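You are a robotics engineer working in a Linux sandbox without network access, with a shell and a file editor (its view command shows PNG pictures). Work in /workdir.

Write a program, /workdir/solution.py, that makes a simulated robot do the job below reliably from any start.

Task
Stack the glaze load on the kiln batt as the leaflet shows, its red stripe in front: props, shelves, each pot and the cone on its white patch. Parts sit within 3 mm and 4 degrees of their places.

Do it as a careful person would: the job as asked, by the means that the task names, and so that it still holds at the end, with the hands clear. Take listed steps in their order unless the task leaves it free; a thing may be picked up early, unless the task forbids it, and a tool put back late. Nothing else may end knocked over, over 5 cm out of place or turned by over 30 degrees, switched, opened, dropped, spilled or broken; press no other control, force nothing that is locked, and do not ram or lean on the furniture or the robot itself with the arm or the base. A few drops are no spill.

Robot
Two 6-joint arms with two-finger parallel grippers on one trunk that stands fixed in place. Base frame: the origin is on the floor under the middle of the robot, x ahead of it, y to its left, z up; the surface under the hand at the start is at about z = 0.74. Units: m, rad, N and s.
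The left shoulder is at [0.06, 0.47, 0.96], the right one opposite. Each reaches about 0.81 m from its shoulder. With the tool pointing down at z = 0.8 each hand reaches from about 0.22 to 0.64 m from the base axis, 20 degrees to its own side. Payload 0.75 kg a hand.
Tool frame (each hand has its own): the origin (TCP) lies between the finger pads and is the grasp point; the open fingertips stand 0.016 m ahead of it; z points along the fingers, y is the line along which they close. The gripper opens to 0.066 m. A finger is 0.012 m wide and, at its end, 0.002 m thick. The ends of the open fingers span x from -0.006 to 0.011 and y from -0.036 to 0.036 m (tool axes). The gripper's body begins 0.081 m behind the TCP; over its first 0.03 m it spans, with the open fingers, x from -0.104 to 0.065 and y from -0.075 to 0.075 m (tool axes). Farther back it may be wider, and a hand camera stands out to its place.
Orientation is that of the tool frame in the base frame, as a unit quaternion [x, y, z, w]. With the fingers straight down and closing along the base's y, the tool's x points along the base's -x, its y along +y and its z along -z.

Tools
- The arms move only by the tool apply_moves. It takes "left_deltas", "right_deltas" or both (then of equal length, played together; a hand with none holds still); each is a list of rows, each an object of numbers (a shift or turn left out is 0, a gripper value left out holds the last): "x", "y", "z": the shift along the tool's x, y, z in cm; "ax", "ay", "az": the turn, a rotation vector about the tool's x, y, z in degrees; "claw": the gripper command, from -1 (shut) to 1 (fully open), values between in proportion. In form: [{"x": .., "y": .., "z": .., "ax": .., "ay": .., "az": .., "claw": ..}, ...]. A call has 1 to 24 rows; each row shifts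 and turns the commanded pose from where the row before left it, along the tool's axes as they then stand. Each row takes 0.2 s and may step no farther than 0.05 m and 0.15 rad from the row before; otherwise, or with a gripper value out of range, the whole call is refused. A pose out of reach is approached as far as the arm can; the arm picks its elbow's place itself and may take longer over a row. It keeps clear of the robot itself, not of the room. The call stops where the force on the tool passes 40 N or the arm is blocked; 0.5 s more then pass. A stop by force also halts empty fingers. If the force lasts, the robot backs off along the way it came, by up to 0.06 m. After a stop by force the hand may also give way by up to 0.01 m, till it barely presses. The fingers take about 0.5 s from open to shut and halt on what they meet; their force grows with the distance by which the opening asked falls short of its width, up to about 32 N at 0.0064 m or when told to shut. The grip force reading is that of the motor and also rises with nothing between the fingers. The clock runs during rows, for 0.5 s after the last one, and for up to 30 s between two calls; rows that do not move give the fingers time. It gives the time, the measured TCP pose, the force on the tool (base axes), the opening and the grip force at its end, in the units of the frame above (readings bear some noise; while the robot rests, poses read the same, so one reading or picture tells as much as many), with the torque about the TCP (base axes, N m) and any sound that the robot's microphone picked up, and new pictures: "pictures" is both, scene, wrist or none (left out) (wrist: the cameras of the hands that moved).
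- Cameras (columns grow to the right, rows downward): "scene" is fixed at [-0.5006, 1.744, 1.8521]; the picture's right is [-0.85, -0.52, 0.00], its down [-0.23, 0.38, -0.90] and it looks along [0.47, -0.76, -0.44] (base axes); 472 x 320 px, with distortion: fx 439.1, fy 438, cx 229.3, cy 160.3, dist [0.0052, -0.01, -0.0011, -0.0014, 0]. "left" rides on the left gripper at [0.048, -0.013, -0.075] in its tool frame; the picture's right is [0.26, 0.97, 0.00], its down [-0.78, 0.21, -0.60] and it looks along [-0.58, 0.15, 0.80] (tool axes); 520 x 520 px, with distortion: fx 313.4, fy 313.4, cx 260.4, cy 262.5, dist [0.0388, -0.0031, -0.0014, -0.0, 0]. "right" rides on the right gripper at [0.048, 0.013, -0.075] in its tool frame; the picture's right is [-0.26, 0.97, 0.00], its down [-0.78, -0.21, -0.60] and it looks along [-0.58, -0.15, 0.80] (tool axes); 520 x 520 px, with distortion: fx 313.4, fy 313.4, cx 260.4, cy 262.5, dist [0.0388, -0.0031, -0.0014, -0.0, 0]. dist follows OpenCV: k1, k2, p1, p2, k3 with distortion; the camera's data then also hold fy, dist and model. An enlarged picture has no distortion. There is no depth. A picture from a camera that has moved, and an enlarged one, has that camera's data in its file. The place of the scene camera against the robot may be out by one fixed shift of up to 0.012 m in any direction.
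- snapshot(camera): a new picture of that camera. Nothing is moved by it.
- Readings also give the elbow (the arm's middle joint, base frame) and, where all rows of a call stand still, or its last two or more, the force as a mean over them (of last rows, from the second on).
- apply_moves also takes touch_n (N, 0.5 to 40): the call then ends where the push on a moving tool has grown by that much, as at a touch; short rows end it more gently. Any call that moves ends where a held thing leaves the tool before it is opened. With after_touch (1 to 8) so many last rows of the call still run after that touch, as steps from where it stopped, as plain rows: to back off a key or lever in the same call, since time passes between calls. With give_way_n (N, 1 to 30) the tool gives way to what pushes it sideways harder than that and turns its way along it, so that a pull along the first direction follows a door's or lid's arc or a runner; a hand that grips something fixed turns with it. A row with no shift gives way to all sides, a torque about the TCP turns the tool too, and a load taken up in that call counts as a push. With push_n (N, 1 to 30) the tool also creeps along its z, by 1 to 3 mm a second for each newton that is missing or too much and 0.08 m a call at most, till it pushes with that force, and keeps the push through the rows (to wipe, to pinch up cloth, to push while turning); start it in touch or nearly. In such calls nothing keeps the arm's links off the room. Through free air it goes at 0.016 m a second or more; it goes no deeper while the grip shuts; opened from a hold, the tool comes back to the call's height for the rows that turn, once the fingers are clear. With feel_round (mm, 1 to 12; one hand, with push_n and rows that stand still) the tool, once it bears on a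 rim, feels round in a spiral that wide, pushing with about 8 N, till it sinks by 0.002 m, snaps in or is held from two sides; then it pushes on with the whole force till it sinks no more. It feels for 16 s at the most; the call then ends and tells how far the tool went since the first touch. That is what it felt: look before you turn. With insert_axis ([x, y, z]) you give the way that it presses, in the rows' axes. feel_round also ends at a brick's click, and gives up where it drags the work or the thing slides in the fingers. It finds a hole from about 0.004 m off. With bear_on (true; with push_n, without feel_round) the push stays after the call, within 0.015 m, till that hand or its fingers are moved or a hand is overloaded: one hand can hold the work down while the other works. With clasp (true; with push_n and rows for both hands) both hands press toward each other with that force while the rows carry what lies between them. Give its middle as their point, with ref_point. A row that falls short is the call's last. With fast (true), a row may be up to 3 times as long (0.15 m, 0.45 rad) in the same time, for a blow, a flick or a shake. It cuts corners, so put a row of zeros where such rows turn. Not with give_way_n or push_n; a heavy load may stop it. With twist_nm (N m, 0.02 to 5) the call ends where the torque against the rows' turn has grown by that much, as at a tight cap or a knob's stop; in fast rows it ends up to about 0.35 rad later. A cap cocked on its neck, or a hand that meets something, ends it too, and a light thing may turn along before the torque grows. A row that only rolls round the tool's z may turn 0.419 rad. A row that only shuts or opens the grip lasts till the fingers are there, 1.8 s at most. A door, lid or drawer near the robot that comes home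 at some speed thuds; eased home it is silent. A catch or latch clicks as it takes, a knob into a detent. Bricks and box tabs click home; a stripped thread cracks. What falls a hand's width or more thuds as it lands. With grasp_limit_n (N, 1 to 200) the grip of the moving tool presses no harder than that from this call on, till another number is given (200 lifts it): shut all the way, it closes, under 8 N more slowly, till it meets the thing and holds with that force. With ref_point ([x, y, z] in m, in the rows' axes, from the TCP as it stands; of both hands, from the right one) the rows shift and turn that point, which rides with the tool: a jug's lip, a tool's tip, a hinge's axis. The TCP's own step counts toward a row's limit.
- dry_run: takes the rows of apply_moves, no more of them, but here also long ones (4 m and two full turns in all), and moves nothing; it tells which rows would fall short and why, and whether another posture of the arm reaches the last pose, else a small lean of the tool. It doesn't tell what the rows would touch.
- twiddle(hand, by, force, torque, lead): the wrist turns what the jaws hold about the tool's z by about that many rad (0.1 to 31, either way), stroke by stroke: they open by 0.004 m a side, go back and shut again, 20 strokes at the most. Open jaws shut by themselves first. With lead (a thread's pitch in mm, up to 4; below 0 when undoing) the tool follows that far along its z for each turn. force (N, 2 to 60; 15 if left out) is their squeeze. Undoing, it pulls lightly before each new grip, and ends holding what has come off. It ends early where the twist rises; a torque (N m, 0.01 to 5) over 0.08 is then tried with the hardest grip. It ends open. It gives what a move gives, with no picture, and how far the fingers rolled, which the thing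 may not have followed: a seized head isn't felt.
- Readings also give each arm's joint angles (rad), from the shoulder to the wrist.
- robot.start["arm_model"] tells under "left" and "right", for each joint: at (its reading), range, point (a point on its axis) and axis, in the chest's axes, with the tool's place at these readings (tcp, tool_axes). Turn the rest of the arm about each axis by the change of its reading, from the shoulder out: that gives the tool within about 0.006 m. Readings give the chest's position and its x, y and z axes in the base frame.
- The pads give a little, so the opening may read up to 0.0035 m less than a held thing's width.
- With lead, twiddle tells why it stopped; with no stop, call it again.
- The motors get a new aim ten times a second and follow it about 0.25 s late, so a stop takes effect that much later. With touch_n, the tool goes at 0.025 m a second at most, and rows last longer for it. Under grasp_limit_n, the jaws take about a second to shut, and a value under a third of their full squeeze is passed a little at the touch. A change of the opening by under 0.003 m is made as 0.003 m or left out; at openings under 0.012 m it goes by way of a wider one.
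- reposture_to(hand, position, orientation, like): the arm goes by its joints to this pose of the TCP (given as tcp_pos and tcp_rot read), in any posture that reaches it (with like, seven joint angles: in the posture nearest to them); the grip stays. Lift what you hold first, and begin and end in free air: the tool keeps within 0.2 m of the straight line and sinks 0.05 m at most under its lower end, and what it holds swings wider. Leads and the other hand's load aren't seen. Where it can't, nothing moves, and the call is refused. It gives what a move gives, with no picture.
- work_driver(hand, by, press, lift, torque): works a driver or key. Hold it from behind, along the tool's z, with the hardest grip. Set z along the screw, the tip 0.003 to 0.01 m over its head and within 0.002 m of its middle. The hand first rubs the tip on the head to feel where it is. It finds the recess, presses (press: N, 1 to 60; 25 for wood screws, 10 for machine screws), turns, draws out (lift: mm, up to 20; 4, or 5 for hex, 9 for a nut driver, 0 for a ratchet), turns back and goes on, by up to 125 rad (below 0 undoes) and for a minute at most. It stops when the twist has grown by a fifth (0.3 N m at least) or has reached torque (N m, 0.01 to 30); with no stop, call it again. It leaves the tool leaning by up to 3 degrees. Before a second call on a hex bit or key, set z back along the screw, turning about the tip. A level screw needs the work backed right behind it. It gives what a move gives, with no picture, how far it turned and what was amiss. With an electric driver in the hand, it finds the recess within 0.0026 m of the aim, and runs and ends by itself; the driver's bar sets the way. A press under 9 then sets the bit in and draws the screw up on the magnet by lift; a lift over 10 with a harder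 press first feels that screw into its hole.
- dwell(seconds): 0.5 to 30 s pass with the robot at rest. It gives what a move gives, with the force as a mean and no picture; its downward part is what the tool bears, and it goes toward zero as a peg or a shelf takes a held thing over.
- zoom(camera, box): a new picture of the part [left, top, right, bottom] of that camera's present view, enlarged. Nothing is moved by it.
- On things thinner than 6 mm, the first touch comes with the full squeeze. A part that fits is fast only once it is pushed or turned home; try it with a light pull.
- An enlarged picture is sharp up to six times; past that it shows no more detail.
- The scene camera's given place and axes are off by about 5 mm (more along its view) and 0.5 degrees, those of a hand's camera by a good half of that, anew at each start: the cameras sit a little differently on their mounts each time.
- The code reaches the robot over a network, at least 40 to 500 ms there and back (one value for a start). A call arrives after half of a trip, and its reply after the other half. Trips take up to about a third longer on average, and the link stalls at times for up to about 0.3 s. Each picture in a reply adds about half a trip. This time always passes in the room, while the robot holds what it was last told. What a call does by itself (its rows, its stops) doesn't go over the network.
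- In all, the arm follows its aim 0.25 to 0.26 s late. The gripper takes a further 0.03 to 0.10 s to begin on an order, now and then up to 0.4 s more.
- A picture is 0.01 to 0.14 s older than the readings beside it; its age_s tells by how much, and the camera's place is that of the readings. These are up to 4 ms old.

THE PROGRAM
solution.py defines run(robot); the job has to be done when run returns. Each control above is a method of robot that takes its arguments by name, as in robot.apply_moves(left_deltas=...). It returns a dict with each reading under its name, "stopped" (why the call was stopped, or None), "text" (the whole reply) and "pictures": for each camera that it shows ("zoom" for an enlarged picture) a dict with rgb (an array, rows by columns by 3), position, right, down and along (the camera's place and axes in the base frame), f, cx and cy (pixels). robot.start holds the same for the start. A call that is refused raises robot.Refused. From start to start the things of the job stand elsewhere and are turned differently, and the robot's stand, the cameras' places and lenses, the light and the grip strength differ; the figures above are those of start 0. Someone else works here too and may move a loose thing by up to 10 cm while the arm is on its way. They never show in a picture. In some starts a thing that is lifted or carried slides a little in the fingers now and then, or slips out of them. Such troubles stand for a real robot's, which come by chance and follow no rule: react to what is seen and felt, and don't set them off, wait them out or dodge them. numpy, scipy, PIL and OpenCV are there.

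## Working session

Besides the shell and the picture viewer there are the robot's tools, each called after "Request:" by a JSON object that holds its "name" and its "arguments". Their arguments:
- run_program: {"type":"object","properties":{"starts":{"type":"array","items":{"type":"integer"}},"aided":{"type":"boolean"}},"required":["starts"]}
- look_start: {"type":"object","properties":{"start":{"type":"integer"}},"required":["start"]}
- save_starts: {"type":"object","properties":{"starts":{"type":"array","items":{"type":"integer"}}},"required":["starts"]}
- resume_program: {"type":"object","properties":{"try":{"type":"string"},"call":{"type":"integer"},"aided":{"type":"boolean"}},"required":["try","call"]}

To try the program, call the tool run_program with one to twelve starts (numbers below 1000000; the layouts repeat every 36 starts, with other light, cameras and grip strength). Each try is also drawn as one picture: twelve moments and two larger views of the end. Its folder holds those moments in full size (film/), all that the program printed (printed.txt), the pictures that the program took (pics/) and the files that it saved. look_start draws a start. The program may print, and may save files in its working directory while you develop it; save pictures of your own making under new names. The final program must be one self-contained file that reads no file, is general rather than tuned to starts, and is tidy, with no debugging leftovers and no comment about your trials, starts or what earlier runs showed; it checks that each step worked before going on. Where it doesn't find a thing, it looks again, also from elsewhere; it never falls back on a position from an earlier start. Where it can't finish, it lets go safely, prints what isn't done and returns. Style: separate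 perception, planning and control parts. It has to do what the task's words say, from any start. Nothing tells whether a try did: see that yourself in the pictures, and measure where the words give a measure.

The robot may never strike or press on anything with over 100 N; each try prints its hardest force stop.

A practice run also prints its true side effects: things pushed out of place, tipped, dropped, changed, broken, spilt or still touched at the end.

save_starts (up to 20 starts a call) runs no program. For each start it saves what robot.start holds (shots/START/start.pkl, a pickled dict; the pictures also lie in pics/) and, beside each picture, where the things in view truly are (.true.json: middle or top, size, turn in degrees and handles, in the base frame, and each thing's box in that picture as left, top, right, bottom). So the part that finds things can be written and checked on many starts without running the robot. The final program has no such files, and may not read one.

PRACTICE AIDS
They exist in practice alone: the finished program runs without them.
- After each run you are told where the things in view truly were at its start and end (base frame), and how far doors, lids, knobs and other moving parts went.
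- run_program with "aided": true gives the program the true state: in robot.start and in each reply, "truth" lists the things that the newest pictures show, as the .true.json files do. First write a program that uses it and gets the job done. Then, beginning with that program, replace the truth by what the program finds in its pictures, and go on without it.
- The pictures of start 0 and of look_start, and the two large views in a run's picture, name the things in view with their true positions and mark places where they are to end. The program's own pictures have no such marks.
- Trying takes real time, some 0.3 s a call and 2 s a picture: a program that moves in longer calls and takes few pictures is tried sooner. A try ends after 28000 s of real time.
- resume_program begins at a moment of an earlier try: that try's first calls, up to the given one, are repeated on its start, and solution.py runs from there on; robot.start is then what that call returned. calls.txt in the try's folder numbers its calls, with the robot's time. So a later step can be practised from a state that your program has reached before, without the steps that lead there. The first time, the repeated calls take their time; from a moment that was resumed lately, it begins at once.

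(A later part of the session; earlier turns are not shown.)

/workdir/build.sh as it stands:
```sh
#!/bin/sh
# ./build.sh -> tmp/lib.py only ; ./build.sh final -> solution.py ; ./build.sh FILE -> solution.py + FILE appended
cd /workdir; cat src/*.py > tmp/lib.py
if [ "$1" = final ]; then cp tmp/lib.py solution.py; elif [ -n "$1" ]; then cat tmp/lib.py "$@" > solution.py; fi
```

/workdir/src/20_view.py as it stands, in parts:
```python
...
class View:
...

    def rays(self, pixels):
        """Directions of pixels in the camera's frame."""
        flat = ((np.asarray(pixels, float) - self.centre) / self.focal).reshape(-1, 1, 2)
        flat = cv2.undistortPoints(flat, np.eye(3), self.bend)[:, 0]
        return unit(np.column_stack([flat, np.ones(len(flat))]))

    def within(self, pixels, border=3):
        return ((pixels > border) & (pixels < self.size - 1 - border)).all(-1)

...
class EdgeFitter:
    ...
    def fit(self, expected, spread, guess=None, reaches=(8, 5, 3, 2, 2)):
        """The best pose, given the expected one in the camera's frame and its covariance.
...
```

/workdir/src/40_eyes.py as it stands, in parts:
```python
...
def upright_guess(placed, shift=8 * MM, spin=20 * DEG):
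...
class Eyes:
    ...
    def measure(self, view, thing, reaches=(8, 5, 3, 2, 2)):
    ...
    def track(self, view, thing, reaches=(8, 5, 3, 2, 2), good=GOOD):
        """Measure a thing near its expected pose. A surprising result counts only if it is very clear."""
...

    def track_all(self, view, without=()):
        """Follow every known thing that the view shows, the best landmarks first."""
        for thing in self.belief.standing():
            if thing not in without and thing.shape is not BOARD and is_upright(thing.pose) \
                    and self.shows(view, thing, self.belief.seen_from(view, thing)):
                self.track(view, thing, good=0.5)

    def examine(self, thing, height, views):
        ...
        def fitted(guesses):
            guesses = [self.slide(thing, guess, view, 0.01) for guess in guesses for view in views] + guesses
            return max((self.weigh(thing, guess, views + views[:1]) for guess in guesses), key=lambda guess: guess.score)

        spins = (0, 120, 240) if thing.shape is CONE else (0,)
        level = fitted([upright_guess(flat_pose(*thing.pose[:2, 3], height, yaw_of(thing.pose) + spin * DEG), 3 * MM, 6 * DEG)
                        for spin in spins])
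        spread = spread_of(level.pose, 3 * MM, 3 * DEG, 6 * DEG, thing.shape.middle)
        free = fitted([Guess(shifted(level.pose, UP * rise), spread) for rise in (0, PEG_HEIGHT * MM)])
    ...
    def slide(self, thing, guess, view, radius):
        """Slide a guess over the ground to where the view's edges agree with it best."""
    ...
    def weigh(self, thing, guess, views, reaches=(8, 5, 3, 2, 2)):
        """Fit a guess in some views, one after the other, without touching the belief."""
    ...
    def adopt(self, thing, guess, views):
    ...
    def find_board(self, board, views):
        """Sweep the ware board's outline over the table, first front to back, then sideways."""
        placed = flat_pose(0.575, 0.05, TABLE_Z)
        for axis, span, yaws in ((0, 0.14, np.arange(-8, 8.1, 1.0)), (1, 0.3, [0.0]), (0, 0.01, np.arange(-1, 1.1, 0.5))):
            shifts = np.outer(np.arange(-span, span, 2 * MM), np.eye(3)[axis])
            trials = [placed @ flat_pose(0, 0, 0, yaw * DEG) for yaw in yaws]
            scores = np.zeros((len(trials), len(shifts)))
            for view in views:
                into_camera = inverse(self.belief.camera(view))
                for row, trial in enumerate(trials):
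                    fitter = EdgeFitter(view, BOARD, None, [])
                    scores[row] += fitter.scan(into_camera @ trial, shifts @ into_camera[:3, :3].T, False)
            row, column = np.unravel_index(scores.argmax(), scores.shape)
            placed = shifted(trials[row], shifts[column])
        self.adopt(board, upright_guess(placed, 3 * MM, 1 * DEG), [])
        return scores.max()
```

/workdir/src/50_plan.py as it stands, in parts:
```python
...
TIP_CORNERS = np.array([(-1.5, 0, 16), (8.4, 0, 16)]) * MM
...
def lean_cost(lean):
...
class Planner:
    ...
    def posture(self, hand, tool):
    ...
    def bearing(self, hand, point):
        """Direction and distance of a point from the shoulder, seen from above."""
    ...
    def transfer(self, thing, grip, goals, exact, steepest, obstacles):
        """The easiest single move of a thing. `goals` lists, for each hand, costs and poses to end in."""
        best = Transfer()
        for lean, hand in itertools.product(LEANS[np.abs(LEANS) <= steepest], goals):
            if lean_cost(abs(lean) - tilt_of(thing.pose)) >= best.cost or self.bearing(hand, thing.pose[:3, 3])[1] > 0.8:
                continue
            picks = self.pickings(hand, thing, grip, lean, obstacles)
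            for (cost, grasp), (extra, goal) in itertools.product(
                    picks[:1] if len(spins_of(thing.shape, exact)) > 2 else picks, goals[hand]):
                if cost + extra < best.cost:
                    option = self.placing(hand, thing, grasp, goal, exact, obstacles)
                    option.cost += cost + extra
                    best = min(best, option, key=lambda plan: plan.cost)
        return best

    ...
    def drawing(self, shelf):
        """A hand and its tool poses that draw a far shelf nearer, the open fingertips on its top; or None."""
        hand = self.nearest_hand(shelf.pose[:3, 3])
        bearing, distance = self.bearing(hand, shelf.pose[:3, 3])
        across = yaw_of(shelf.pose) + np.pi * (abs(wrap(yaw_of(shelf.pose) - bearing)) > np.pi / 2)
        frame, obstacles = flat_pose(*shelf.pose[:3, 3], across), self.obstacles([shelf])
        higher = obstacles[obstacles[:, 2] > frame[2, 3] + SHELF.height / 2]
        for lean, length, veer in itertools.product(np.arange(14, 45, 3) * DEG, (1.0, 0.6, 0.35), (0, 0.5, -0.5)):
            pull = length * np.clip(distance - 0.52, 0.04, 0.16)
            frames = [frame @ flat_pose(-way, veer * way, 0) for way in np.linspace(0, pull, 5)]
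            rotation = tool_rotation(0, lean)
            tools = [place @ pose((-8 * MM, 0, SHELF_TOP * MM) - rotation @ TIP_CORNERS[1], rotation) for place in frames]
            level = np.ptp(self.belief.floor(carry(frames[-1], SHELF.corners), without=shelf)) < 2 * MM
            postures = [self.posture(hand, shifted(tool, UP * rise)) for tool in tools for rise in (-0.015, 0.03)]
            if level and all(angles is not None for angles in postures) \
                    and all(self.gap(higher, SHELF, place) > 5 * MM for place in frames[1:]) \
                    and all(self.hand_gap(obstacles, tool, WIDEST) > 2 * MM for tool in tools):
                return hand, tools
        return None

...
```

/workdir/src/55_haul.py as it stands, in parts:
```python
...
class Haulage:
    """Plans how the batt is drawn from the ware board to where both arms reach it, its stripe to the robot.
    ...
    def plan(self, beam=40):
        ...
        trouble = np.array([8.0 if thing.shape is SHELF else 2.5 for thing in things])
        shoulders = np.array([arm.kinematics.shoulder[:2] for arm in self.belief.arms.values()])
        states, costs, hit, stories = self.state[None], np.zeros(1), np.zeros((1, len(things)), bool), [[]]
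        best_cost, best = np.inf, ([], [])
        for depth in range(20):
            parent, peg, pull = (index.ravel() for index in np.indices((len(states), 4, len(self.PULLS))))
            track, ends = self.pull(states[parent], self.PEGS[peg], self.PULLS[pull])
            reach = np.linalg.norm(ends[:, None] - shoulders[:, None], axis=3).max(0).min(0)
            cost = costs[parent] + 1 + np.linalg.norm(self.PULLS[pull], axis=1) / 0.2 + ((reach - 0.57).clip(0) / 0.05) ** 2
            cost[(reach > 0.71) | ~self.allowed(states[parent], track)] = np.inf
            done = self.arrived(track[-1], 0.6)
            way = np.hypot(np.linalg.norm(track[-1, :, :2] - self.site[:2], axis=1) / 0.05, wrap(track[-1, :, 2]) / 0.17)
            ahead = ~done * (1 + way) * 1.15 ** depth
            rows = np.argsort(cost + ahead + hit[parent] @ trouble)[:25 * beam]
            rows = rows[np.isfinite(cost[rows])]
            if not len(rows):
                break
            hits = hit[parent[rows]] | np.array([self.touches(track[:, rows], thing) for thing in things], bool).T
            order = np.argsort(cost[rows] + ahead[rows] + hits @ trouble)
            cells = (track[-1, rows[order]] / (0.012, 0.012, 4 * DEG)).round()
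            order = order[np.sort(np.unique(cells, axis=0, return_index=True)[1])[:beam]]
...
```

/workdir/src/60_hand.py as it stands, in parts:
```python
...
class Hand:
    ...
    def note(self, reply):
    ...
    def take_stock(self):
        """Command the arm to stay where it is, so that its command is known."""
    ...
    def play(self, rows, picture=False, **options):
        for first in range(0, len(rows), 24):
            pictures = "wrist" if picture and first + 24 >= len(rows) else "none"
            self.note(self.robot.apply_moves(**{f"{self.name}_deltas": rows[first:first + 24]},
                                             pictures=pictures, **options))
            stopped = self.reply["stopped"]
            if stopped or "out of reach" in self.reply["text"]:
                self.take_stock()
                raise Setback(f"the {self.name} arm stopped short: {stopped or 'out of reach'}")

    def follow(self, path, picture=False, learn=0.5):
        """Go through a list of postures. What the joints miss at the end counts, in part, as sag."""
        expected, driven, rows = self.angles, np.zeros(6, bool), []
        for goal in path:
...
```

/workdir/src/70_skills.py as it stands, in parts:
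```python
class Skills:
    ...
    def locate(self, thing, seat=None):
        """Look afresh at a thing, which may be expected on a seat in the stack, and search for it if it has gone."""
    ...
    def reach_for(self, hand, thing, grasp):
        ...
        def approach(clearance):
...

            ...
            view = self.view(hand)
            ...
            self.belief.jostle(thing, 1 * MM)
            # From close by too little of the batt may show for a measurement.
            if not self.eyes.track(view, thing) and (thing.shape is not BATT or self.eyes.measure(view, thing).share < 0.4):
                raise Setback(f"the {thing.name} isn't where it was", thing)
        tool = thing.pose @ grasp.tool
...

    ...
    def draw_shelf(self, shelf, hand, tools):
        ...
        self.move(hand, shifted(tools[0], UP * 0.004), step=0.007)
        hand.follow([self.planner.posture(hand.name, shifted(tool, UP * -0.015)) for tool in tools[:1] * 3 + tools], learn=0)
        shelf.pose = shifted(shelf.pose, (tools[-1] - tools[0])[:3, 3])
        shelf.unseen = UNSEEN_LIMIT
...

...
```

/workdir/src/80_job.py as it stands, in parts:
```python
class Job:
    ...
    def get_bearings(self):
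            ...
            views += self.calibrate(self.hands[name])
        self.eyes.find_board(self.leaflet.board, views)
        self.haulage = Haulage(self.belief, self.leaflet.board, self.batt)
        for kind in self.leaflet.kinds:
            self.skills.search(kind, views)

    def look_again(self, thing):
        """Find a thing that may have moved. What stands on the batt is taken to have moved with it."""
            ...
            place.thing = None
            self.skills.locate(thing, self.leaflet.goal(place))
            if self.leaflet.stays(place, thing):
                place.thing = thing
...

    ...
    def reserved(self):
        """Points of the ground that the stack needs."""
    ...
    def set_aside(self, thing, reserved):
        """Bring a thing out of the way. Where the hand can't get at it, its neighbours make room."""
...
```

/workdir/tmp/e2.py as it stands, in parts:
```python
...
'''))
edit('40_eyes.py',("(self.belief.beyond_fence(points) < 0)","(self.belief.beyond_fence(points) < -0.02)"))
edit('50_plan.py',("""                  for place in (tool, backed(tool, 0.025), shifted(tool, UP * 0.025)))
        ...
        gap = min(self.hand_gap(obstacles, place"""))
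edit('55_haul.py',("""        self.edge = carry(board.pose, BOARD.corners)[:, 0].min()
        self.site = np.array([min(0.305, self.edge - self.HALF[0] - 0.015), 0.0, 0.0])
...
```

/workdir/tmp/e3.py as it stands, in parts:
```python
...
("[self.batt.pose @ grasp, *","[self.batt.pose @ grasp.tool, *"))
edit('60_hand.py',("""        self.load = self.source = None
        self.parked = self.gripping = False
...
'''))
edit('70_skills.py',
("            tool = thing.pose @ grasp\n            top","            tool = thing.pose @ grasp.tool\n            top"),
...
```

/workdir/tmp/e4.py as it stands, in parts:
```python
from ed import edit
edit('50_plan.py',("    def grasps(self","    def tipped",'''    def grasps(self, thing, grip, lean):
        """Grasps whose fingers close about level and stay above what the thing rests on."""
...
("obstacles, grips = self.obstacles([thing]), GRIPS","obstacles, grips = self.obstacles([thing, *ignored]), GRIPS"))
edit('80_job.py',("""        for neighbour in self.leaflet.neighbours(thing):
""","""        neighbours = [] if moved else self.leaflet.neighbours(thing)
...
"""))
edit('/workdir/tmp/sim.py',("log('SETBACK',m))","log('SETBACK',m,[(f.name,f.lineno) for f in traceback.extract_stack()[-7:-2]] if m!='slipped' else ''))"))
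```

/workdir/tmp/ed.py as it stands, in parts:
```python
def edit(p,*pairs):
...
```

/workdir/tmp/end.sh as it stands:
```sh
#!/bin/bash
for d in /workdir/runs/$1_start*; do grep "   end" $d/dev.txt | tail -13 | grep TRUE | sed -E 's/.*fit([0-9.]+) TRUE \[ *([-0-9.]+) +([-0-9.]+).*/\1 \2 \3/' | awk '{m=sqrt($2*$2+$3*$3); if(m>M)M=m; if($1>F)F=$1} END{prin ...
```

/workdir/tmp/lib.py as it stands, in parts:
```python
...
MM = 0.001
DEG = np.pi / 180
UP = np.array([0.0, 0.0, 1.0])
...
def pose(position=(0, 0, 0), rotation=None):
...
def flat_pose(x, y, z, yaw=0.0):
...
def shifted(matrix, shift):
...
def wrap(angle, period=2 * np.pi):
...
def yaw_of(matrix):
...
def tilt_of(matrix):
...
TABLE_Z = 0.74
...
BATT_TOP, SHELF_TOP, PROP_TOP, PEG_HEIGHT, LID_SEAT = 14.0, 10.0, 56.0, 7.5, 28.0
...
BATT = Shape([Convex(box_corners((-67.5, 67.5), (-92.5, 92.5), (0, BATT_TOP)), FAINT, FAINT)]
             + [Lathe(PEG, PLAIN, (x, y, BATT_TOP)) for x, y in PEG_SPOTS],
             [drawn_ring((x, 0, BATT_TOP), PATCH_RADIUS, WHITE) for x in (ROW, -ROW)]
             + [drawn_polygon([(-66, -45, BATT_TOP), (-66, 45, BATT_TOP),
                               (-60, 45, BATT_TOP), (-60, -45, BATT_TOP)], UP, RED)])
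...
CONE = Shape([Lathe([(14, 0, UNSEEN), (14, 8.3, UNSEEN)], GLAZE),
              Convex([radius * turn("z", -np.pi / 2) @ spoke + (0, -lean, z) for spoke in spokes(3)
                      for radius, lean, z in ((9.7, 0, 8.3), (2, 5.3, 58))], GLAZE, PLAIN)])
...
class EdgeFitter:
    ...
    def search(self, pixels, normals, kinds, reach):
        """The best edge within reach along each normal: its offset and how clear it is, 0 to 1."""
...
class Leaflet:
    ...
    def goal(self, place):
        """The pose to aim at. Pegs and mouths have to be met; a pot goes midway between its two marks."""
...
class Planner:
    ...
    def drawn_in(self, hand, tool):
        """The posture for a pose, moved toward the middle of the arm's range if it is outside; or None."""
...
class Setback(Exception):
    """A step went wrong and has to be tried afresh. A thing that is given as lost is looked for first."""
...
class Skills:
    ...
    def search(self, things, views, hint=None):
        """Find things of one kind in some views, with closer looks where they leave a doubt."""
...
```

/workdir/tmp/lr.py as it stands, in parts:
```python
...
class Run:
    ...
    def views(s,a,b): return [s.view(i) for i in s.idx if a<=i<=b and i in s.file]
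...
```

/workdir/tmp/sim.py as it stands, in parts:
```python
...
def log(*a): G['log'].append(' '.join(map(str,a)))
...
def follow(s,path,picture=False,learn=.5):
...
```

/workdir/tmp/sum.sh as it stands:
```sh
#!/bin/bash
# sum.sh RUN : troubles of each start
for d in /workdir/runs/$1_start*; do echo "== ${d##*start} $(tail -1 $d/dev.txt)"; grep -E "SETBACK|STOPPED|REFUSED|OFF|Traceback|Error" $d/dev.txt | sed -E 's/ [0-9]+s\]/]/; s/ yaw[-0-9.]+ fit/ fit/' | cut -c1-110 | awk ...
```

```bash
cd /workdir; grep -h "found" runs/01[678]*/dev.txt | grep -c .; grep "found.*?" runs/01[678]*/dev.txt; grep -h "found" runs/01[678]*/dev.txt | python3 -c "
import sys,re
for l in sys.stdin:
    m=re.search(r'tilt(\d+).*err\[(.*?)\] T(\d+)',l)
    if m and 'board' not in l:
        e=[float(x) for x in m[2].split()]
        if abs(int(m[1])-int(m[3]))>12 or max(map(abs,e))>16: print(l.strip()[:130])"
```

```text
360
[23 73s]   found prop [404 320 784] tilt0 yaw-2 err[-0.6 60.1 -0.2] T0 Y0
```

```bash
cd /workdir; cat > tmp/e1.py <<'E'
from ed import edit
edit('20_view.py',('    def rays(self','    def within(self',''))
edit('40_eyes.py',
('''            guesses = [self.slide(thing, guess, view, 0.01) for guess in guesses for view in views] + guesses
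            return max((self.weigh(thing, guess, views + views[:1]) for guess in guesses), key=lambda guess: guess.score)

        spins = (0, 120, 240) if thing.shape is CONE else (0,)
        level = fitted([upright_guess(flat_pose(*thing.pose[:2, 3], height, yaw_of(thing.pose) + spin * DEG), 3 * MM, 6 * DEG)
                        for spin in spins])
''','''            guesses = [self.slide(thing, guess, view, 0.01) for guess in guesses for view in views] + guesses
            fits = [self.weigh(thing, guess, views + views[:1]) for guess in guesses]
            return max(fits, key=lambda fit: fit.score)

        yaws = yaw_of(thing.pose) + np.array((0, 120, 240) if thing.shape is CONE else (0,)) * DEG
        level = fitted([upright_guess(flat_pose(*thing.pose[:2, 3], height, yaw), 3 * MM, 6 * DEG) for yaw in yaws])
'''),
('''        """Sweep the ware board's outline over the table, first front to back, then sideways."""
        placed = flat_pose(0.575, 0.05, TABLE_Z)
        for axis, span, yaws in ((0, 0.14, np.arange(-8, 8.1, 1.0)), (1, 0.3, [0.0]), (0, 0.01, np.arange(-1, 1.1, 0.5))):
''','''        """Sweep the ware board's outline over the table, front to back and then sideways; True if it fits."""
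        placed = flat_pose(0.575, 0.0, TABLE_Z)
        for axis, span, yaws in ((0, 0.16, range(-10, 11)), (1, 0.3, [0]), (0, 0.01, np.linspace(-1, 1, 5))):
'''),
('''        self.adopt(board, upright_guess(placed, 3 * MM, 1 * DEG), [])
        return scores.max()
''','''        guess = self.weigh(board, upright_guess(placed, 3 * MM, 1 * DEG), views)
        if guess.score > 0.55:
            self.adopt(board, upright_guess(flat_pose(*guess.pose[:2, 3], TABLE_Z, yaw_of(guess.pose)), 2 * MM), [])
        return guess.score > 0.55
'''))
edit('50_plan.py',
('''            if lean_cost(abs(lean) - tilt_of(thing.pose)) >= best.cost or self.bearing(hand, thing.pose[:3, 3])[1] > 0.8:
                continue
''','''            _, distance = self.bearing(hand, thing.pose[:3, 3])
            if distance > 0.8 or lean_cost(abs(lean) - tilt_of(thing.pose)) >= best.cost:
                continue
'''),
('''            tools = [place @ pose((-8 * MM, 0, SHELF_TOP * MM) - rotation @ TIP_CORNERS[1], rotation) for place in frames]
''','''            pressing = pose((-8 * MM, 0, SHELF_TOP * MM) - rotation @ TIP_CORNERS[1], rotation)
            tools = [place @ pressing for place in frames]
'''))
edit('55_haul.py',
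('''            cost = costs[parent] + 1 + np.linalg.norm(self.PULLS[pull], axis=1) / 0.2 + ((reach - 0.57).clip(0) / 0.05) ** 2
''','''            strain = ((reach - 0.57).clip(0) / 0.05) ** 2
            cost = costs[parent] + 1 + np.linalg.norm(self.PULLS[pull], axis=1) / 0.2 + strain
'''),
('''            way = np.hypot(np.linalg.norm(track[-1, :, :2] - self.site[:2], axis=1) / 0.05, wrap(track[-1, :, 2]) / 0.17)
''','''            distance = np.linalg.norm(track[-1, :, :2] - self.site[:2], axis=1)
            way = np.hypot(distance / 0.05, wrap(track[-1, :, 2]) / 0.17)
'''))
edit('70_skills.py',
('''            # From close by too little of the batt may show for a measurement.
            if not self.eyes.track(view, thing) and (thing.shape is not BATT or self.eyes.measure(view, thing).share < 0.4):
''','''            if not self.eyes.confirm(view, thing):
'''),
('''        hand.follow([self.planner.posture(hand.name, shifted(tool, UP * -0.015)) for tool in tools[:1] * 3 + tools], learn=0)
''','''        pressed = [self.planner.posture(hand.name, shifted(tool, UP * -0.015)) for tool in tools]
        hand.follow(pressed[:1] * 3 + pressed, learn=0)
'''))
edit('40_eyes.py',
('''    def track_all(self''','''    def confirm(self, view, thing):
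        """Is a thing still there? From close by, too little of the batt may show to be tracked."""
        return bool(self.track(view, thing)) or thing.shape is BATT and self.measure(view, thing).share > 0.4

    def track_all(self'''))
edit('80_job.py',
('''        self.eyes.find_board(self.leaflet.board, views)
        self.haulage = Haulage(self.belief, self.leaflet.board, self.batt)
        for kind in self.leaflet.kinds:
            self.skills.search(kind, views)
''','''        if not self.eyes.find_board(self.leaflet.board, views):
            raise Setback("the ware board is nowhere to be seen")
        for kind in self.leaflet.kinds:
            missing = [thing for thing in kind if thing.pose is None]
            if missing:
                self.skills.search(missing, views)
        self.haulage = Haulage(self.belief, self.leaflet.board, self.batt)
'''))
E
cd tmp; python3 e1.py; cd ..; ./build.sh; awk 'length>120{print FILENAME":"FNR": "length}' src/*.py; cd tmp; python3 t26.py | cut -c1-60; grep -n "posture(hand.name, shifted" ../src/70_skills.py; cat sim.py | head -70
```

```text
018_start181 18 1.00 [626.44 149.51] weigh 0.88 [np.float64(
018_start183 17 1.00 [625.27  48.68] weigh 0.89 [np.float64(
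018_start190 17 1.00 [581.66 -52.88] weigh 0.90 [np.float64(
018_start196 17 1.00 [528.17  51.71] weigh 0.90 [np.float64(
017_start152 17 1.00 [575.75  52.29] weigh 0.88 [np.float64(
017_start168 18 1.00 [519.33   8.71] weigh 0.82 [np.float64(
017_start158 18 1.00 [525.06  49.86] weigh 0.91 [np.float64(
318:        pressed = [self.planner.posture(hand.name, shifted(tool, UP * -0.015)) for tool in tools]
# planning-level simulation of the whole job: ideal arm, ideal eyes, random drops and moves
from dbg import *
import lib, sys, traceback
def truths(s):
    T=[t for t in truth(s) if 'leaf' not in t['name']]
    for f in __import__('glob').glob('/workdir/runs/*/dev.pkl')[:0]: pass
    for k in (36,72):
        try: T+=[t for t in truth(s+k) if all(np.linalg.norm(np.subtract(t['centre'],u['centre']))>.01 or u['name']!=t['name'] for u in T)]
        except Exception: pass
    return T
class Fake:
    Refused=KeyError
    def __init__(s,S): s.start=S
G=dict(log=[],hits=0)
def log(*a): G['log'].append(' '.join(map(str,a)))
Hand.take_stock=lambda s:None
Hand.relax=Hand.pause=lambda s:None
def follow(s,path,picture=False,learn=.5):
    J=G['job']; P=J.planner; prev=s.angles
    ob=P.obstacles([J.leaflet.board,J.batt,G.get('target')]); 
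    for q in path:
        n=int(np.abs(q-prev).max()/.05)+1
        for a in np.linspace(prev,q,n+1)[1:]:
            t=s.model.tool(a)
            g=min(P.gap(ob,fingers(round(s.opening/MM)),t),P.gap(ob,HAND_BODY,t),P.headroom(HAND_BODY,t))
            if s.load: g=min(g,P.gap(ob,s.load.shape,t@s.load.pose)+(.008 if G.get('seat') else .001))
            if g<-.0005 and G['log'][-1][:3]!='HIT': log('HIT %.0f'%(g*1e3),'lean%.0f'%(lean_of(t)/DEG),(t[:3,3]*1e3).round(),[(o.name,k) for o in J.belief.standing() for k,sh in(('f',fingers(round(s.opening/MM))),('b',HAND_BODY)) if o is not G.get('target') and P.gap(carry(o.pose,o.shape.skin),sh,t)<0],'stand%.0f'%(1e3*min(P.gap(STAND_EDGE,HAND_BODY,t),P.gap(STAND_EDGE,fingers(round(s.opening/MM)),t))),[f.name for f in traceback.extract_stack()[-6:-1]]); G['hits']+=1
        prev=q
    s.angles=prev; G['calls']+=1
Hand.follow=follow
def hopen(s,opening=WIDEST): s.opening=opening; s.load=s.grip=None
Hand.open=hopen
def shut(s,g): s.grip=g; s.opening=(g.width-1.5)*MM; return True
Hand.shut=shut
Skills.view=lambda s,h:1
Skills.observe=lambda s,h:None
def tr(s,v,t,*a,**k): t.unseen=0; return True
Eyes.track=tr; Eyes.track_all=lambda *a,**k:None
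Eyes.sight_batt=lambda s,b,v:tr(s,v,b)
def locate(s,t,stacked=False):
    G['target']=None
    if not s.look_round(carry(t.pose,t.shape.middle),[t],.25 if t.shape is SHELF else .2): log('NOVIEW',t.name)
    if tilt_of(t.pose)<32*DEG and G.get('placed') is t and not is_upright(t.pose): t.pose=s.belief.rested(t,flat_pose(*t.pose[:3,3]),t.pose[2,3]+.005)
    t.unseen=0
Skills.locate=locate
def press(s,h,goal,f): G['seat']=1; s.move(h,goal@inverse(h.load.pose)); G['placed']=h.load; return 0
Skills.press_down=press
def wrapm(c,n,pre):
    o=getattr(c,n)
    def f(s,*a,**k): pre(s,*a,**k); return o(s,*a,**k)
    setattr(c,n,f)
wrapm(Skills,'reach_for',lambda s,h,t,g:(G.update(target=t,seat=1),log('reach',h.name,t.name,(t.pose[:3,3]*1e3).round(),'tilt%.0f lean%.0f'%(tilt_of(t.pose)/DEG,lean_of(t.pose@g.tool)/DEG),g.grip.width)))
wrapm(Skills,'draw_shelf',lambda s,t,*a:(G.update(target=t),log('draw',t.name,(t.pose[:3,3]*1e3).round())))
wrapm(Skills,'set_in_place',lambda s,*a:G.update(seat=1))
wrapm(Job,'set_aside',lambda s,t,*r,**k:log('aside',t.name))
wrapm(Setback,'__init__',lambda s,m:log('SETBACK',m,[(f.name,f.lineno) for f in traceback.extract_stack()[-7:-2]] if m!='slipped' else ''))
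def free_spot(J,x,centre,sigma,tilts,rng):
    B,P=J.belief,J.planner; shelved=any(p.thing and p.shape is SHELF for p in J.places); ob=P.obstacles([J.leaflet.board,J.batt,x])
    for _ in range(300):
        tl=rng.choice(tilts); R=turn('z',rng.uniform(0,7))@turn('y',tl*DEG) if x.shape not in FLATS else turn('z',rng.normal(0,.2))@x.pose[:3,:3]
        c=np.r_[centre[:2]+rng.normal(0,sigma,2),.8]
        p=B.rested(x,pose(c-R@x.shape.middle,R),.765)
        if shelved and (np.abs(c-J.batt.pose[:3,3])[:2]<(.07,.09)).all(): continue
        if c[0]>.21 and J.eyes.in_range(c) and P.gap(ob,x.shape,p)>.001 and np.ptp(B.floor(carry(p,x.shape.skin),.765,x))<.001: return p
_take=Skills.take
def take(s,h,t,g):
    _take(s,h,t,g); rng=G['rng']
    if rng.random()<G['drop'] and t.shape is not SHELF:
        c=h.tool[:3,3] if rng.random()<.7 else G['job'].batt.pose[:3,3]+rng.normal(0,.08,3)
        p=free_spot(G['job'],t,c,.03,[0,*RESTING_TILTS[t.shape][:1]*(1 if t.shape in(LID,CUP,INK_POT) else 4)],rng)
```

```bash
cd /workdir; cat > tmp/e1.py <<'E'
from ed import edit
edit('70_skills.py',('pressed = [self.planner.posture(hand.name','pressed = [self.planner.drawn_in(hand.name'))
edit('80_job.py',
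('''        self.skills.locate(thing, self.leaflet.goal(place))
        self.set_aside(thing, self.reserved())''','''        self.look_again(thing)
        self.set_aside(thing, self.reserved())'''))
edit('60_hand.py',
('''            self.note(self.robot.apply_moves(**{f"{self.name}_deltas": rows[first:first + 24]},
                                             pictures=pictures, **options))
            stopped = self.reply["stopped"]
            if stopped or "out of reach" in self.reply["text"]:
                self.take_stock()
                raise Setback(f"the {self.name} arm stopped short: {stopped or 'out of reach'}")
''','''            try:
                self.note(self.robot.apply_moves(**{f"{self.name}_deltas": rows[first:first + 24]},
                                                 pictures=pictures, **options))
                trouble = self.reply["stopped"] or "out of reach" in self.reply["text"] and "out of reach"
            except self.robot.Refused as refusal:
                trouble = f"refused, {refusal}"
            if trouble:
                self.take_stock()
                raise Setback(f"the {self.name} arm stopped short ({trouble})")
'''))
edit('/workdir/tmp/sim.py',("lambda s,m:log('SETBACK'","lambda s,m,*a:log('SETBACK'"))
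E
cd tmp; python3 e1.py; cd ..; ./build.sh tmp/dev.py; cd tmp; python3 sim.py 1 0.15 0.1 17 21 2>&1 | tail -4 | cut -c1-200
```

```text
17 FAIL STUCK ink pot [223. 138. 763.] tilt90 head-106 takes16 drops1 setbacks1 hits0 37s
21 OK takes17 drops0 setbacks0 hits0 18s
```

Request:
{"name": "run_program", "arguments": {"starts": [197,201,203,205,206,207,209,211], "aided": true}}

```text
start 197: the program ran to its end; ended at 1094 s after 522 calls; force stops 0; side effects: none; picture: runs/019_start197/film.png
truly, at the start (base frame, m): kiln batt with a red stripe middle [0.455, 0.05, 0.763], turned -90.0 degrees; kiln prop middle [0.413, 0.404, 0.784], turned 159.0 degrees; kiln prop middle [0.405, 0.32, 0.784], turned -90.0 degrees; kiln prop middle [0.405, 0.26, 0.784], turned -90.0 degrees; kiln prop middle [0.405, 0.2, 0.784], turned -90.0 degrees; half shelf middle [0.613, 0.286, 0.757], turned 129.0 degrees; half shelf middle [0.485, 0.29, 0.757], turned -90.0 degrees; pink tea cup middle [0.324, -0.105, 0.762], turned -159.0 degrees; green tea cup middle [0.313, -0.187, 0.762], turned 150.0 degrees; blue bud vase middle [0.399, -0.368, 0.775], turned 30.0 degrees; yellow bud vase middle [0.614, -0.215, 0.787], turned 59.0 degrees; purple ink pot middle [0.497, -0.11, 0.769], turned -90.0 degrees; ink pot lid middle [0.495, -0.195, 0.765], turned -90.0 degrees; witness cone middle [0.427, -0.308, 0.781], turned -19.0 degrees; ware board middle [0.525, 0.05, 0.746], turned -90.0 degrees
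truly, at the end (base frame, m): kiln batt with a red stripe middle [0.294, -0.001, 0.751], turned -91.0 degrees; kiln prop middle [0.258, -0.074, 0.786], turned -160.0 degrees; kiln prop middle [0.261, 0.074, 0.786], turned -128.0 degrees; kiln prop middle [0.326, -0.076, 0.786], turned -119.0 degrees; kiln prop middle [0.329, 0.072, 0.786], turned -109.0 degrees; half shelf middle [0.26, -0.001, 0.815], turned 89.0 degrees; half shelf middle [0.328, -0.003, 0.815], turned -91.0 degrees; pink tea cup middle [0.327, -0.001, 0.776], turned 150.0 degrees; blue bud vase middle [0.328, 0.029, 0.855], turned 72.0 degrees; yellow bud vase middle [0.328, -0.033, 0.855], turned 92.0 degrees; purple ink pot middle [0.26, 0.031, 0.837], turned -124.0 degrees; ink pot lid middle [0.26, 0.031, 0.86], turned -85.0 degrees; witness cone middle [0.259, -0.031, 0.849], turned -91.0 degrees; carton leaflet middle [0.57, 0.786, 0.873], turned 180.0 degrees
The load is stacked.

start 201: the program ran to its end; ended at 1155 s after 515 calls; force stops 0; side effects: none; picture: runs/019_start201/film.png
truly, at the start (base frame, m): kiln batt with a red stripe middle [0.455, -0.05, 0.763], turned -90.0 degrees; kiln prop middle [0.397, 0.364, 0.772], turned -155.0 degrees; kiln prop middle [0.405, 0.22, 0.784], turned -90.0 degrees; kiln prop middle [0.405, 0.16, 0.784], turned -90.0 degrees; kiln prop middle [0.386, 0.087, 0.784], turned -2.0 degrees; half shelf middle [0.595, 0.198, 0.757], turned -118.0 degrees; half shelf middle [0.485, 0.19, 0.757], turned -90.0 degrees; pink tea cup middle [0.317, -0.148, 0.762], turned 35.0 degrees; green tea cup middle [0.322, -0.266, 0.762], turned -107.0 degrees; blue bud vase middle [0.474, -0.463, 0.775], turned -156.0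 degrees; yellow bud vase middle [0.585, -0.348, 0.787], turned 121.0 degrees; purple ink pot middle [0.497, -0.21, 0.769], turned -90.0 degrees; ink pot lid middle [0.495, -0.295, 0.765], turned -90.0 degrees; witness cone middle [0.405, -0.47, 0.769], turned 113.0 degrees; ware board middle [0.525, -0.05, 0.746], turned -90.0 degrees
truly, at the end (base frame, m): kiln batt with a red stripe middle [0.29, -0.004, 0.751], turned -92.0 degrees; kiln prop middle [0.253, -0.076, 0.786], turned -114.0 degrees; kiln prop middle [0.259, 0.072, 0.786], turned -105.0 degrees; kiln prop middle [0.321, -0.08, 0.786], turned -109.0 degrees; kiln prop middle [0.327, 0.068, 0.786], turned -26.0 degrees; half shelf middle [0.256, -0.001, 0.815], turned -92.0 degrees; half shelf middle [0.325, -0.006, 0.815], turned -92.0 degrees; pink tea cup middle [0.324, -0.006, 0.776], turned 30.0 degrees; green tea cup middle [0.255, -0.002, 0.776], turned -143.0 degrees; blue bud vase middle [0.326, 0.026, 0.855], turned -93.0 degrees; yellow bud vase middle [0.323, -0.036, 0.855], turned -175.0 degrees; purple ink pot middle [0.258, 0.029, 0.837], turned -122.0 degrees; ink pot lid middle [0.258, 0.029, 0.86], turned -96.0 degrees; witness cone middle [0.255, -0.033, 0.849], turned -92.0 degrees; carton leaflet middle [0.57, 0.686, 0.873], turned 180.0 degrees
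The load is stacked.

start 203: the program ran to its end; ended at 1147 s after 530 calls; force stops 0; side effects: none; picture: runs/019_start203/film.png
truly, at the start (base frame, m): kiln batt with a red stripe middle [0.455, 0.0, 0.763], turned -90.0 degrees; kiln prop middle [0.388, 0.421, 0.772], turned 111.0 degrees; kiln prop middle [0.405, 0.27, 0.784], turned -90.0 degrees; kiln prop middle [0.405, 0.21, 0.784], turned -90.0 degrees; kiln prop middle [0.405, 0.15, 0.784], turned -90.0 degrees; half shelf middle [0.637, 0.245, 0.757], turned -71.0 degrees; half shelf middle [0.485, 0.24, 0.757], turned -90.0 degrees; pink tea cup middle [0.307, -0.013, 0.762], turned -5.0 degrees; green tea cup middle [0.334, -0.21, 0.762], turned 0.0 degrees; blue bud vase middle [0.635, -0.269, 0.787], turned -105.0 degrees; yellow bud vase middle [0.475, -0.332, 0.787], turned -78.0 degrees; purple ink pot middle [0.497, -0.16, 0.769], turned -90.0 degrees; ink pot lid middle [0.556, -0.229, 0.765], turned -176.0 degrees; witness cone middle [0.426, -0.421, 0.769], turned 168.0 degrees; ware board middle [0.525, 0.0, 0.746], turned -90.0 degrees
truly, at the end (base frame, m): kiln batt with a red stripe middle [0.292, -0.004, 0.751], turned -90.0 degrees; kiln prop middle [0.259, -0.078, 0.786], turned 126.0 degrees; kiln prop middle [0.259, 0.07, 0.786], turned -122.0 degrees; kiln prop middle [0.326, -0.078, 0.786], turned -126.0 degrees; kiln prop middle [0.327, 0.07, 0.786], turned -88.0 degrees; half shelf middle [0.259, -0.004, 0.815], turned -90.0 degrees; half shelf middle [0.327, -0.004, 0.815], turned -90.0 degrees; pink tea cup middle [0.326, -0.004, 0.776], turned 76.0 degrees; blue bud vase middle [0.328, 0.027, 0.855], turned -42.0 degrees; yellow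 bud vase middle [0.327, -0.036, 0.855], turned -28.0 degrees; purple ink pot middle [0.26, 0.026, 0.837], turned -129.0 degrees; ink pot lid middle [0.26, 0.026, 0.86], turned 168.0 degrees; witness cone middle [0.259, -0.036, 0.849], turned -88.0 degrees; carton leaflet middle [0.57, 0.736, 0.873], turned 180.0 degrees
The load is stacked.

start 205: the program ran to its end; ended at 1176 s after 507 calls; force stops 0; side effects: none; picture: runs/019_start205/film.png
truly, at the start (base frame, m): kiln batt with a red stripe middle [0.508, 0.01, 0.763], turned -8.0 degrees; kiln prop middle [0.462, 0.355, 0.784], turned 68.0 degrees; kiln prop middle [0.455, 0.27, 0.784], turned -90.0 degrees; kiln prop middle [0.455, 0.21, 0.784], turned -90.0 degrees; kiln prop middle [0.455, 0.15, 0.784], turned -90.0 degrees; half shelf middle [0.625, 0.24, 0.757], turned -90.0 degrees; half shelf middle [0.535, 0.24, 0.757], turned -90.0 degrees; pink tea cup middle [0.379, -0.215, 0.762], turned 164.0 degrees; green tea cup middle [0.46, -0.16, 0.774], turned -90.0 degrees; blue bud vase middle [0.68, -0.341, 0.787], turned -122.0 degrees; yellow bud vase middle [0.394, -0.357, 0.775], turned 1.0 degrees; purple ink pot middle [0.547, -0.16, 0.769], turned -90.0 degrees; ink pot lid middle [0.545, -0.245, 0.765], turned -90.0 degrees; witness cone middle [0.453, -0.358, 0.781], turned 166.0 degrees; ware board middle [0.575, 0.0, 0.746], turned -90.0 degrees
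truly, at the end (base frame, m): kiln batt with a red stripe middle [0.312, 0.012, 0.751], turned -91.0 degrees; kiln prop middle [0.277, -0.061, 0.786], turned 38.0 degrees; kiln prop middle [0.28, 0.086, 0.786], turned -123.0 degrees; kiln prop middle [0.345, -0.063, 0.786], turned -134.0 degrees; kiln prop middle [0.348, 0.085, 0.786], turned -100.0 degrees; half shelf middle [0.279, 0.013, 0.815], turned 89.0 degrees; half shelf middle [0.346, 0.01, 0.815], turned -91.0 degrees; pink tea cup middle [0.345, 0.012, 0.776], turned 124.0 degrees; blue bud vase middle [0.347, 0.042, 0.855], turned -69.0 degrees; yellow bud vase middle [0.347, -0.02, 0.855], turned 57.0 degrees; purple ink pot middle [0.279, 0.044, 0.837], turned -121.0 degrees; ink pot lid middle [0.279, 0.044, 0.86], turned -59.0 degrees; witness cone middle [0.278, -0.018, 0.849], turned -91.0 degrees; carton leaflet middle [0.62, 0.736, 0.873], turned 180.0 degrees
The load is stacked.

start 206: the program ran to its end; ended at 1309 s after 540 calls; force stops 0; side effects: none; picture: runs/019_start206/film.png
truly, at the start (base frame, m): kiln batt with a red stripe middle [0.507, -0.004, 0.763], turned -91.0 degrees; kiln prop middle [0.462, 0.369, 0.784], turned 19.0 degrees; kiln prop middle [0.459, 0.267, 0.784], turned -91.0 degrees; kiln prop middle [0.459, 0.207, 0.784], turned -91.0 degrees; kiln prop middle [0.453, 0.123, 0.784], turned -88.0 degrees; half shelf middle [0.629, 0.235, 0.757], turned -91.0 degrees; half shelf middle [0.539, 0.236, 0.757], turned -91.0 degrees; pink tea cup middle [0.367, -0.089, 0.762], turned 48.0 degrees; green tea cup middle [0.36, -0.215, 0.762], turned 84.0 degrees; blue bud vase middle [0.515, -0.45, 0.761], turned 2.0 degrees; yellow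 bud vase middle [0.691, -0.289, 0.787], turned -8.0 degrees; purple ink pot middle [0.547, -0.164, 0.769], turned -91.0 degrees; ink pot lid middle [0.544, -0.249, 0.765], turned -91.0 degrees; witness cone middle [0.458, -0.329, 0.781], turned -91.0 degrees; ware board middle [0.577, -0.005, 0.746], turned -91.0 degrees
truly, at the end (base frame, m): kiln batt with a red stripe middle [0.313, 0.006, 0.751], turned -90.0 degrees; kiln prop middle [0.278, -0.067, 0.786], turned 42.0 degrees; kiln prop middle [0.279, 0.08, 0.786], turned -136.0 degrees; kiln prop middle [0.347, -0.068, 0.786], turned -118.0 degrees; kiln prop middle [0.347, 0.08, 0.786], turned -103.0 degrees; half shelf middle [0.279, 0.006, 0.815], turned -90.0 degrees; half shelf middle [0.347, 0.005, 0.815], turned -90.0 degrees; pink tea cup middle [0.347, 0.006, 0.776], turned -9.0 degrees; green tea cup middle [0.278, 0.006, 0.776], turned 48.0 degrees; blue bud vase middle [0.348, 0.037, 0.855], turned -154.0 degrees; yellow bud vase middle [0.348, -0.026, 0.855], turned 31.0 degrees; purple ink pot middle [0.279, 0.036, 0.837], turned -127.0 degrees; ink pot lid middle [0.279, 0.036, 0.86], turned -61.0 degrees; witness cone middle [0.279, -0.025, 0.849], turned -90.0 degrees; carton leaflet middle [0.62, 0.736, 0.873], turned 180.0 degrees
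The load is stacked.

start 207: the program ran to its end; ended at 1199 s after 557 calls; force stops 0; side effects: none; picture: runs/019_start207/film.png
truly, at the start (base frame, m): kiln batt with a red stripe middle [0.555, 0.05, 0.763], turned -90.0 degrees; kiln prop middle [0.51, 0.405, 0.784], turned -145.0 degrees; kiln prop middle [0.505, 0.32, 0.784], turned -90.0 degrees; kiln prop middle [0.505, 0.26, 0.784], turned -90.0 degrees; kiln prop middle [0.505, 0.2, 0.784], turned -90.0 degrees; half shelf middle [0.675, 0.29, 0.757], turned -90.0 degrees; half shelf middle [0.585, 0.29, 0.757], turned -90.0 degrees; pink tea cup middle [0.501, -0.159, 0.774], turned 125.0 degrees; green tea cup middle [0.418, -0.063, 0.762], turned -106.0 degrees; blue bud vase middle [0.576, -0.287, 0.787], turned 57.0 degrees; yellow bud vase middle [0.427, -0.247, 0.775], turned 113.0 degrees; purple ink pot middle [0.597, -0.11, 0.769], turned -90.0 degrees; ink pot lid middle [0.595, -0.195, 0.765], turned -90.0 degrees; witness cone middle [0.51, -0.263, 0.781], turned -140.0 degrees; ware board middle [0.625, 0.05, 0.746], turned -90.0 degrees
truly, at the end (base frame, m): kiln batt with a red stripe middle [0.306, -0.004, 0.751], turned -89.0 degrees; kiln prop middle [0.274, -0.079, 0.786], turned 99.0 degrees; kiln prop middle [0.272, 0.069, 0.786], turned -135.0 degrees; kiln prop middle [0.342, -0.078, 0.786], turned -136.0 degrees; kiln prop middle [0.34, 0.07, 0.786], turned -103.0 degrees; half shelf middle [0.272, -0.004, 0.815], turned -89.0 degrees; half shelf middle [0.342, -0.003, 0.815], turned -89.0 degrees; pink tea cup middle [0.34, -0.004, 0.776], turned 134.0 degrees; blue bud vase middle [0.341, 0.028, 0.855], turned 92.0 degrees;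 yellow bud vase middle [0.341, -0.034, 0.855], turned 159.0 degrees; purple ink pot middle [0.272, 0.026, 0.837], turned -70.0 degrees; ink pot lid middle [0.272, 0.026, 0.86], turned -7.0 degrees; witness cone middle [0.273, -0.036, 0.849], turned -88.0 degrees
The load is stacked.

start 209: the program ran to its end; ended at 1207 s after 535 calls; force stops 0; side effects: none; picture: runs/019_start209/film.png
truly, at the start (base frame, m): kiln batt with a red stripe middle [0.455, 0.1, 0.763], turned -90.0 degrees; kiln prop middle [0.408, 0.503, 0.772], turned 37.0 degrees; kiln prop middle [0.42, 0.404, 0.784], turned 111.0 degrees; kiln prop middle [0.405, 0.31, 0.784], turned -90.0 degrees; kiln prop middle [0.405, 0.25, 0.784], turned -90.0 degrees; half shelf middle [0.615, 0.343, 0.757], turned -67.0 degrees; half shelf middle [0.485, 0.34, 0.757], turned -90.0 degrees; pink tea cup middle [0.426, -0.079, 0.774], turned -73.0 degrees; green tea cup middle [0.318, 0.024, 0.762], turned 91.0 degrees; blue bud vase middle [0.383, -0.32, 0.775], turned -87.0 degrees; yellow bud vase middle [0.491, -0.302, 0.775], turned -163.0 degrees; purple ink pot middle [0.512, -0.083, 0.769], turned -11.0 degrees; ink pot lid middle [0.495, -0.145, 0.765], turned -90.0 degrees; witness cone middle [0.411, -0.249, 0.781], turned -158.0 degrees; ware board middle [0.525, 0.1, 0.746], turned -90.0 degrees
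truly, at the end (base frame, m): kiln batt with a red stripe middle [0.282, 0.007, 0.751], turned -89.0 degrees; kiln prop middle [0.249, -0.067, 0.786], turned 6.0 degrees; kiln prop middle [0.247, 0.081, 0.786], turned 43.0 degrees; kiln prop middle [0.318, -0.066, 0.786], turned -123.0 degrees; kiln prop middle [0.315, 0.082, 0.786], turned -103.0 degrees; half shelf middle [0.248, 0.008, 0.815], turned -89.0 degrees; half shelf middle [0.316, 0.008, 0.815], turned -89.0 degrees; pink tea cup middle [0.315, 0.008, 0.776], turned -68.0 degrees; green tea cup middle [0.249, 0.006, 0.776], turned 40.0 degrees; blue bud vase middle [0.316, 0.039, 0.855], turned -38.0 degrees; yellow bud vase middle [0.317, -0.022, 0.855], turned -106.0 degrees; purple ink pot middle [0.248, 0.038, 0.837], turned 86.0 degrees; ink pot lid middle [0.248, 0.038, 0.86], turned -75.0 degrees; witness cone middle [0.248, -0.024, 0.849], turned -88.0 degrees
The load is stacked.

start 211: the program ran to its end; ended at 1428 s after 612 calls; force stops 0; side effects: none; picture: runs/019_start211/film.png
truly, at the start (base frame, m): kiln batt with a red stripe middle [0.555, 0.15, 0.763], turned -90.0 degrees; kiln prop middle [0.495, 0.568, 0.772], turned 157.0 degrees; kiln prop middle [0.505, 0.42, 0.784], turned -90.0 degrees; kiln prop middle [0.505, 0.36, 0.784], turned -90.0 degrees; kiln prop middle [0.493, 0.296, 0.784], turned 124.0 degrees; half shelf middle [0.675, 0.39, 0.757], turned -90.0 degrees; half shelf middle [0.585, 0.39, 0.757], turned -90.0 degrees; pink tea cup middle [0.488, -0.015, 0.774], turned 75.0 degrees; green tea cup middle [0.413, 0.079, 0.762], turned 150.0 degrees; blue bud vase middle [0.601, -0.262, 0.775], turned 64.0 degrees; yellow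 bud vase middle [0.625, -0.187, 0.787], turned 152.0 degrees; purple ink pot middle [0.597, -0.01, 0.769], turned -90.0 degrees; ink pot lid middle [0.595, -0.095, 0.765], turned -90.0 degrees; witness cone middle [0.51, -0.175, 0.781], turned -90.0 degrees; ware board middle [0.625, 0.15, 0.746], turned -90.0 degrees
truly, at the end (base frame, m): kiln batt with a red stripe middle [0.311, 0.007, 0.751], turned -91.0 degrees; kiln prop middle [0.276, -0.067, 0.786], turned 98.0 degrees; kiln prop middle [0.278, 0.081, 0.786], turned 171.0 degrees; kiln prop middle [0.344, -0.068, 0.786], turned -138.0 degrees; kiln prop middle [0.346, 0.08, 0.786], turned 95.0 degrees; half shelf middle [0.277, 0.006, 0.815], turned -91.0 degrees; half shelf middle [0.345, 0.006, 0.815], turned -91.0 degrees; pink tea cup middle [0.344, 0.007, 0.776], turned 35.0 degrees; green tea cup middle [0.276, 0.007, 0.776], turned -153.0 degrees; blue bud vase middle [0.346, 0.039, 0.855], turned 81.0 degrees; yellow bud vase middle [0.345, -0.025, 0.855], turned 176.0 degrees; purple ink pot middle [0.277, 0.038, 0.837], turned -178.0 degrees; ink pot lid middle [0.278, 0.038, 0.86], turned -46.0 degrees; witness cone middle [0.276, -0.024, 0.849], turned -91.0 degrees
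The load is stacked.
```

```bash
cd /workdir; tmp/sum.sh 019 14 | grep -v OFF; tmp/end.sh 019; for d in runs/019*; do echo -n "$(grep -c SURVEY $d/dev.txt)/$(grep -c OFF $d/dev.txt) "; done; echo
grep -h "TRUE" runs/019*/dev.txt | grep "end cone" | sed -E 's/.*yaw([-0-9.]+) fit.*Y([-0-9]+).*/\1 \2/' | tr '\n' ';'
```

```text
== 197 [522 1094s] cpu 104.068951654
== 201 [515 1155s] cpu 115.009425831
== 203 [530 1147s] cpu 106.598234735
== 205 [507 1176s] cpu 106.83232238
[433] SETBACK the cone is held the wrong way for its place
== 206 [540 1308s] cpu 103.648222411
== 207 [557 1199s] cpu 112.489223264
[46] SETBACK something is in the way to the batt
== 209 [535 1207s] cpu 120.079686675
== 211 [612 1428s] cpu 114.220240585
[243] STOPPED stopped in row 6 (left hand): the held thing left the tool; the comman
[244] SETBACK the left arm stopped short (stopped in row 6 (left hand): th
[385] SETBACK the half shelf isn't where it was
0.41/1.4 0.51/1.8 0.48/2.2 0.53/1.6 0.35/1.4 0.35/2.0 0.43/1.6 0.62/1.6 
1/1 1/2 1/2 1/2 1/1 1/1 1/1 1/1 
0.1 0;0.8 0;1.9 2;0.2 0;0.4 0;0.7 1;0.3 1;-0.5 0;
```

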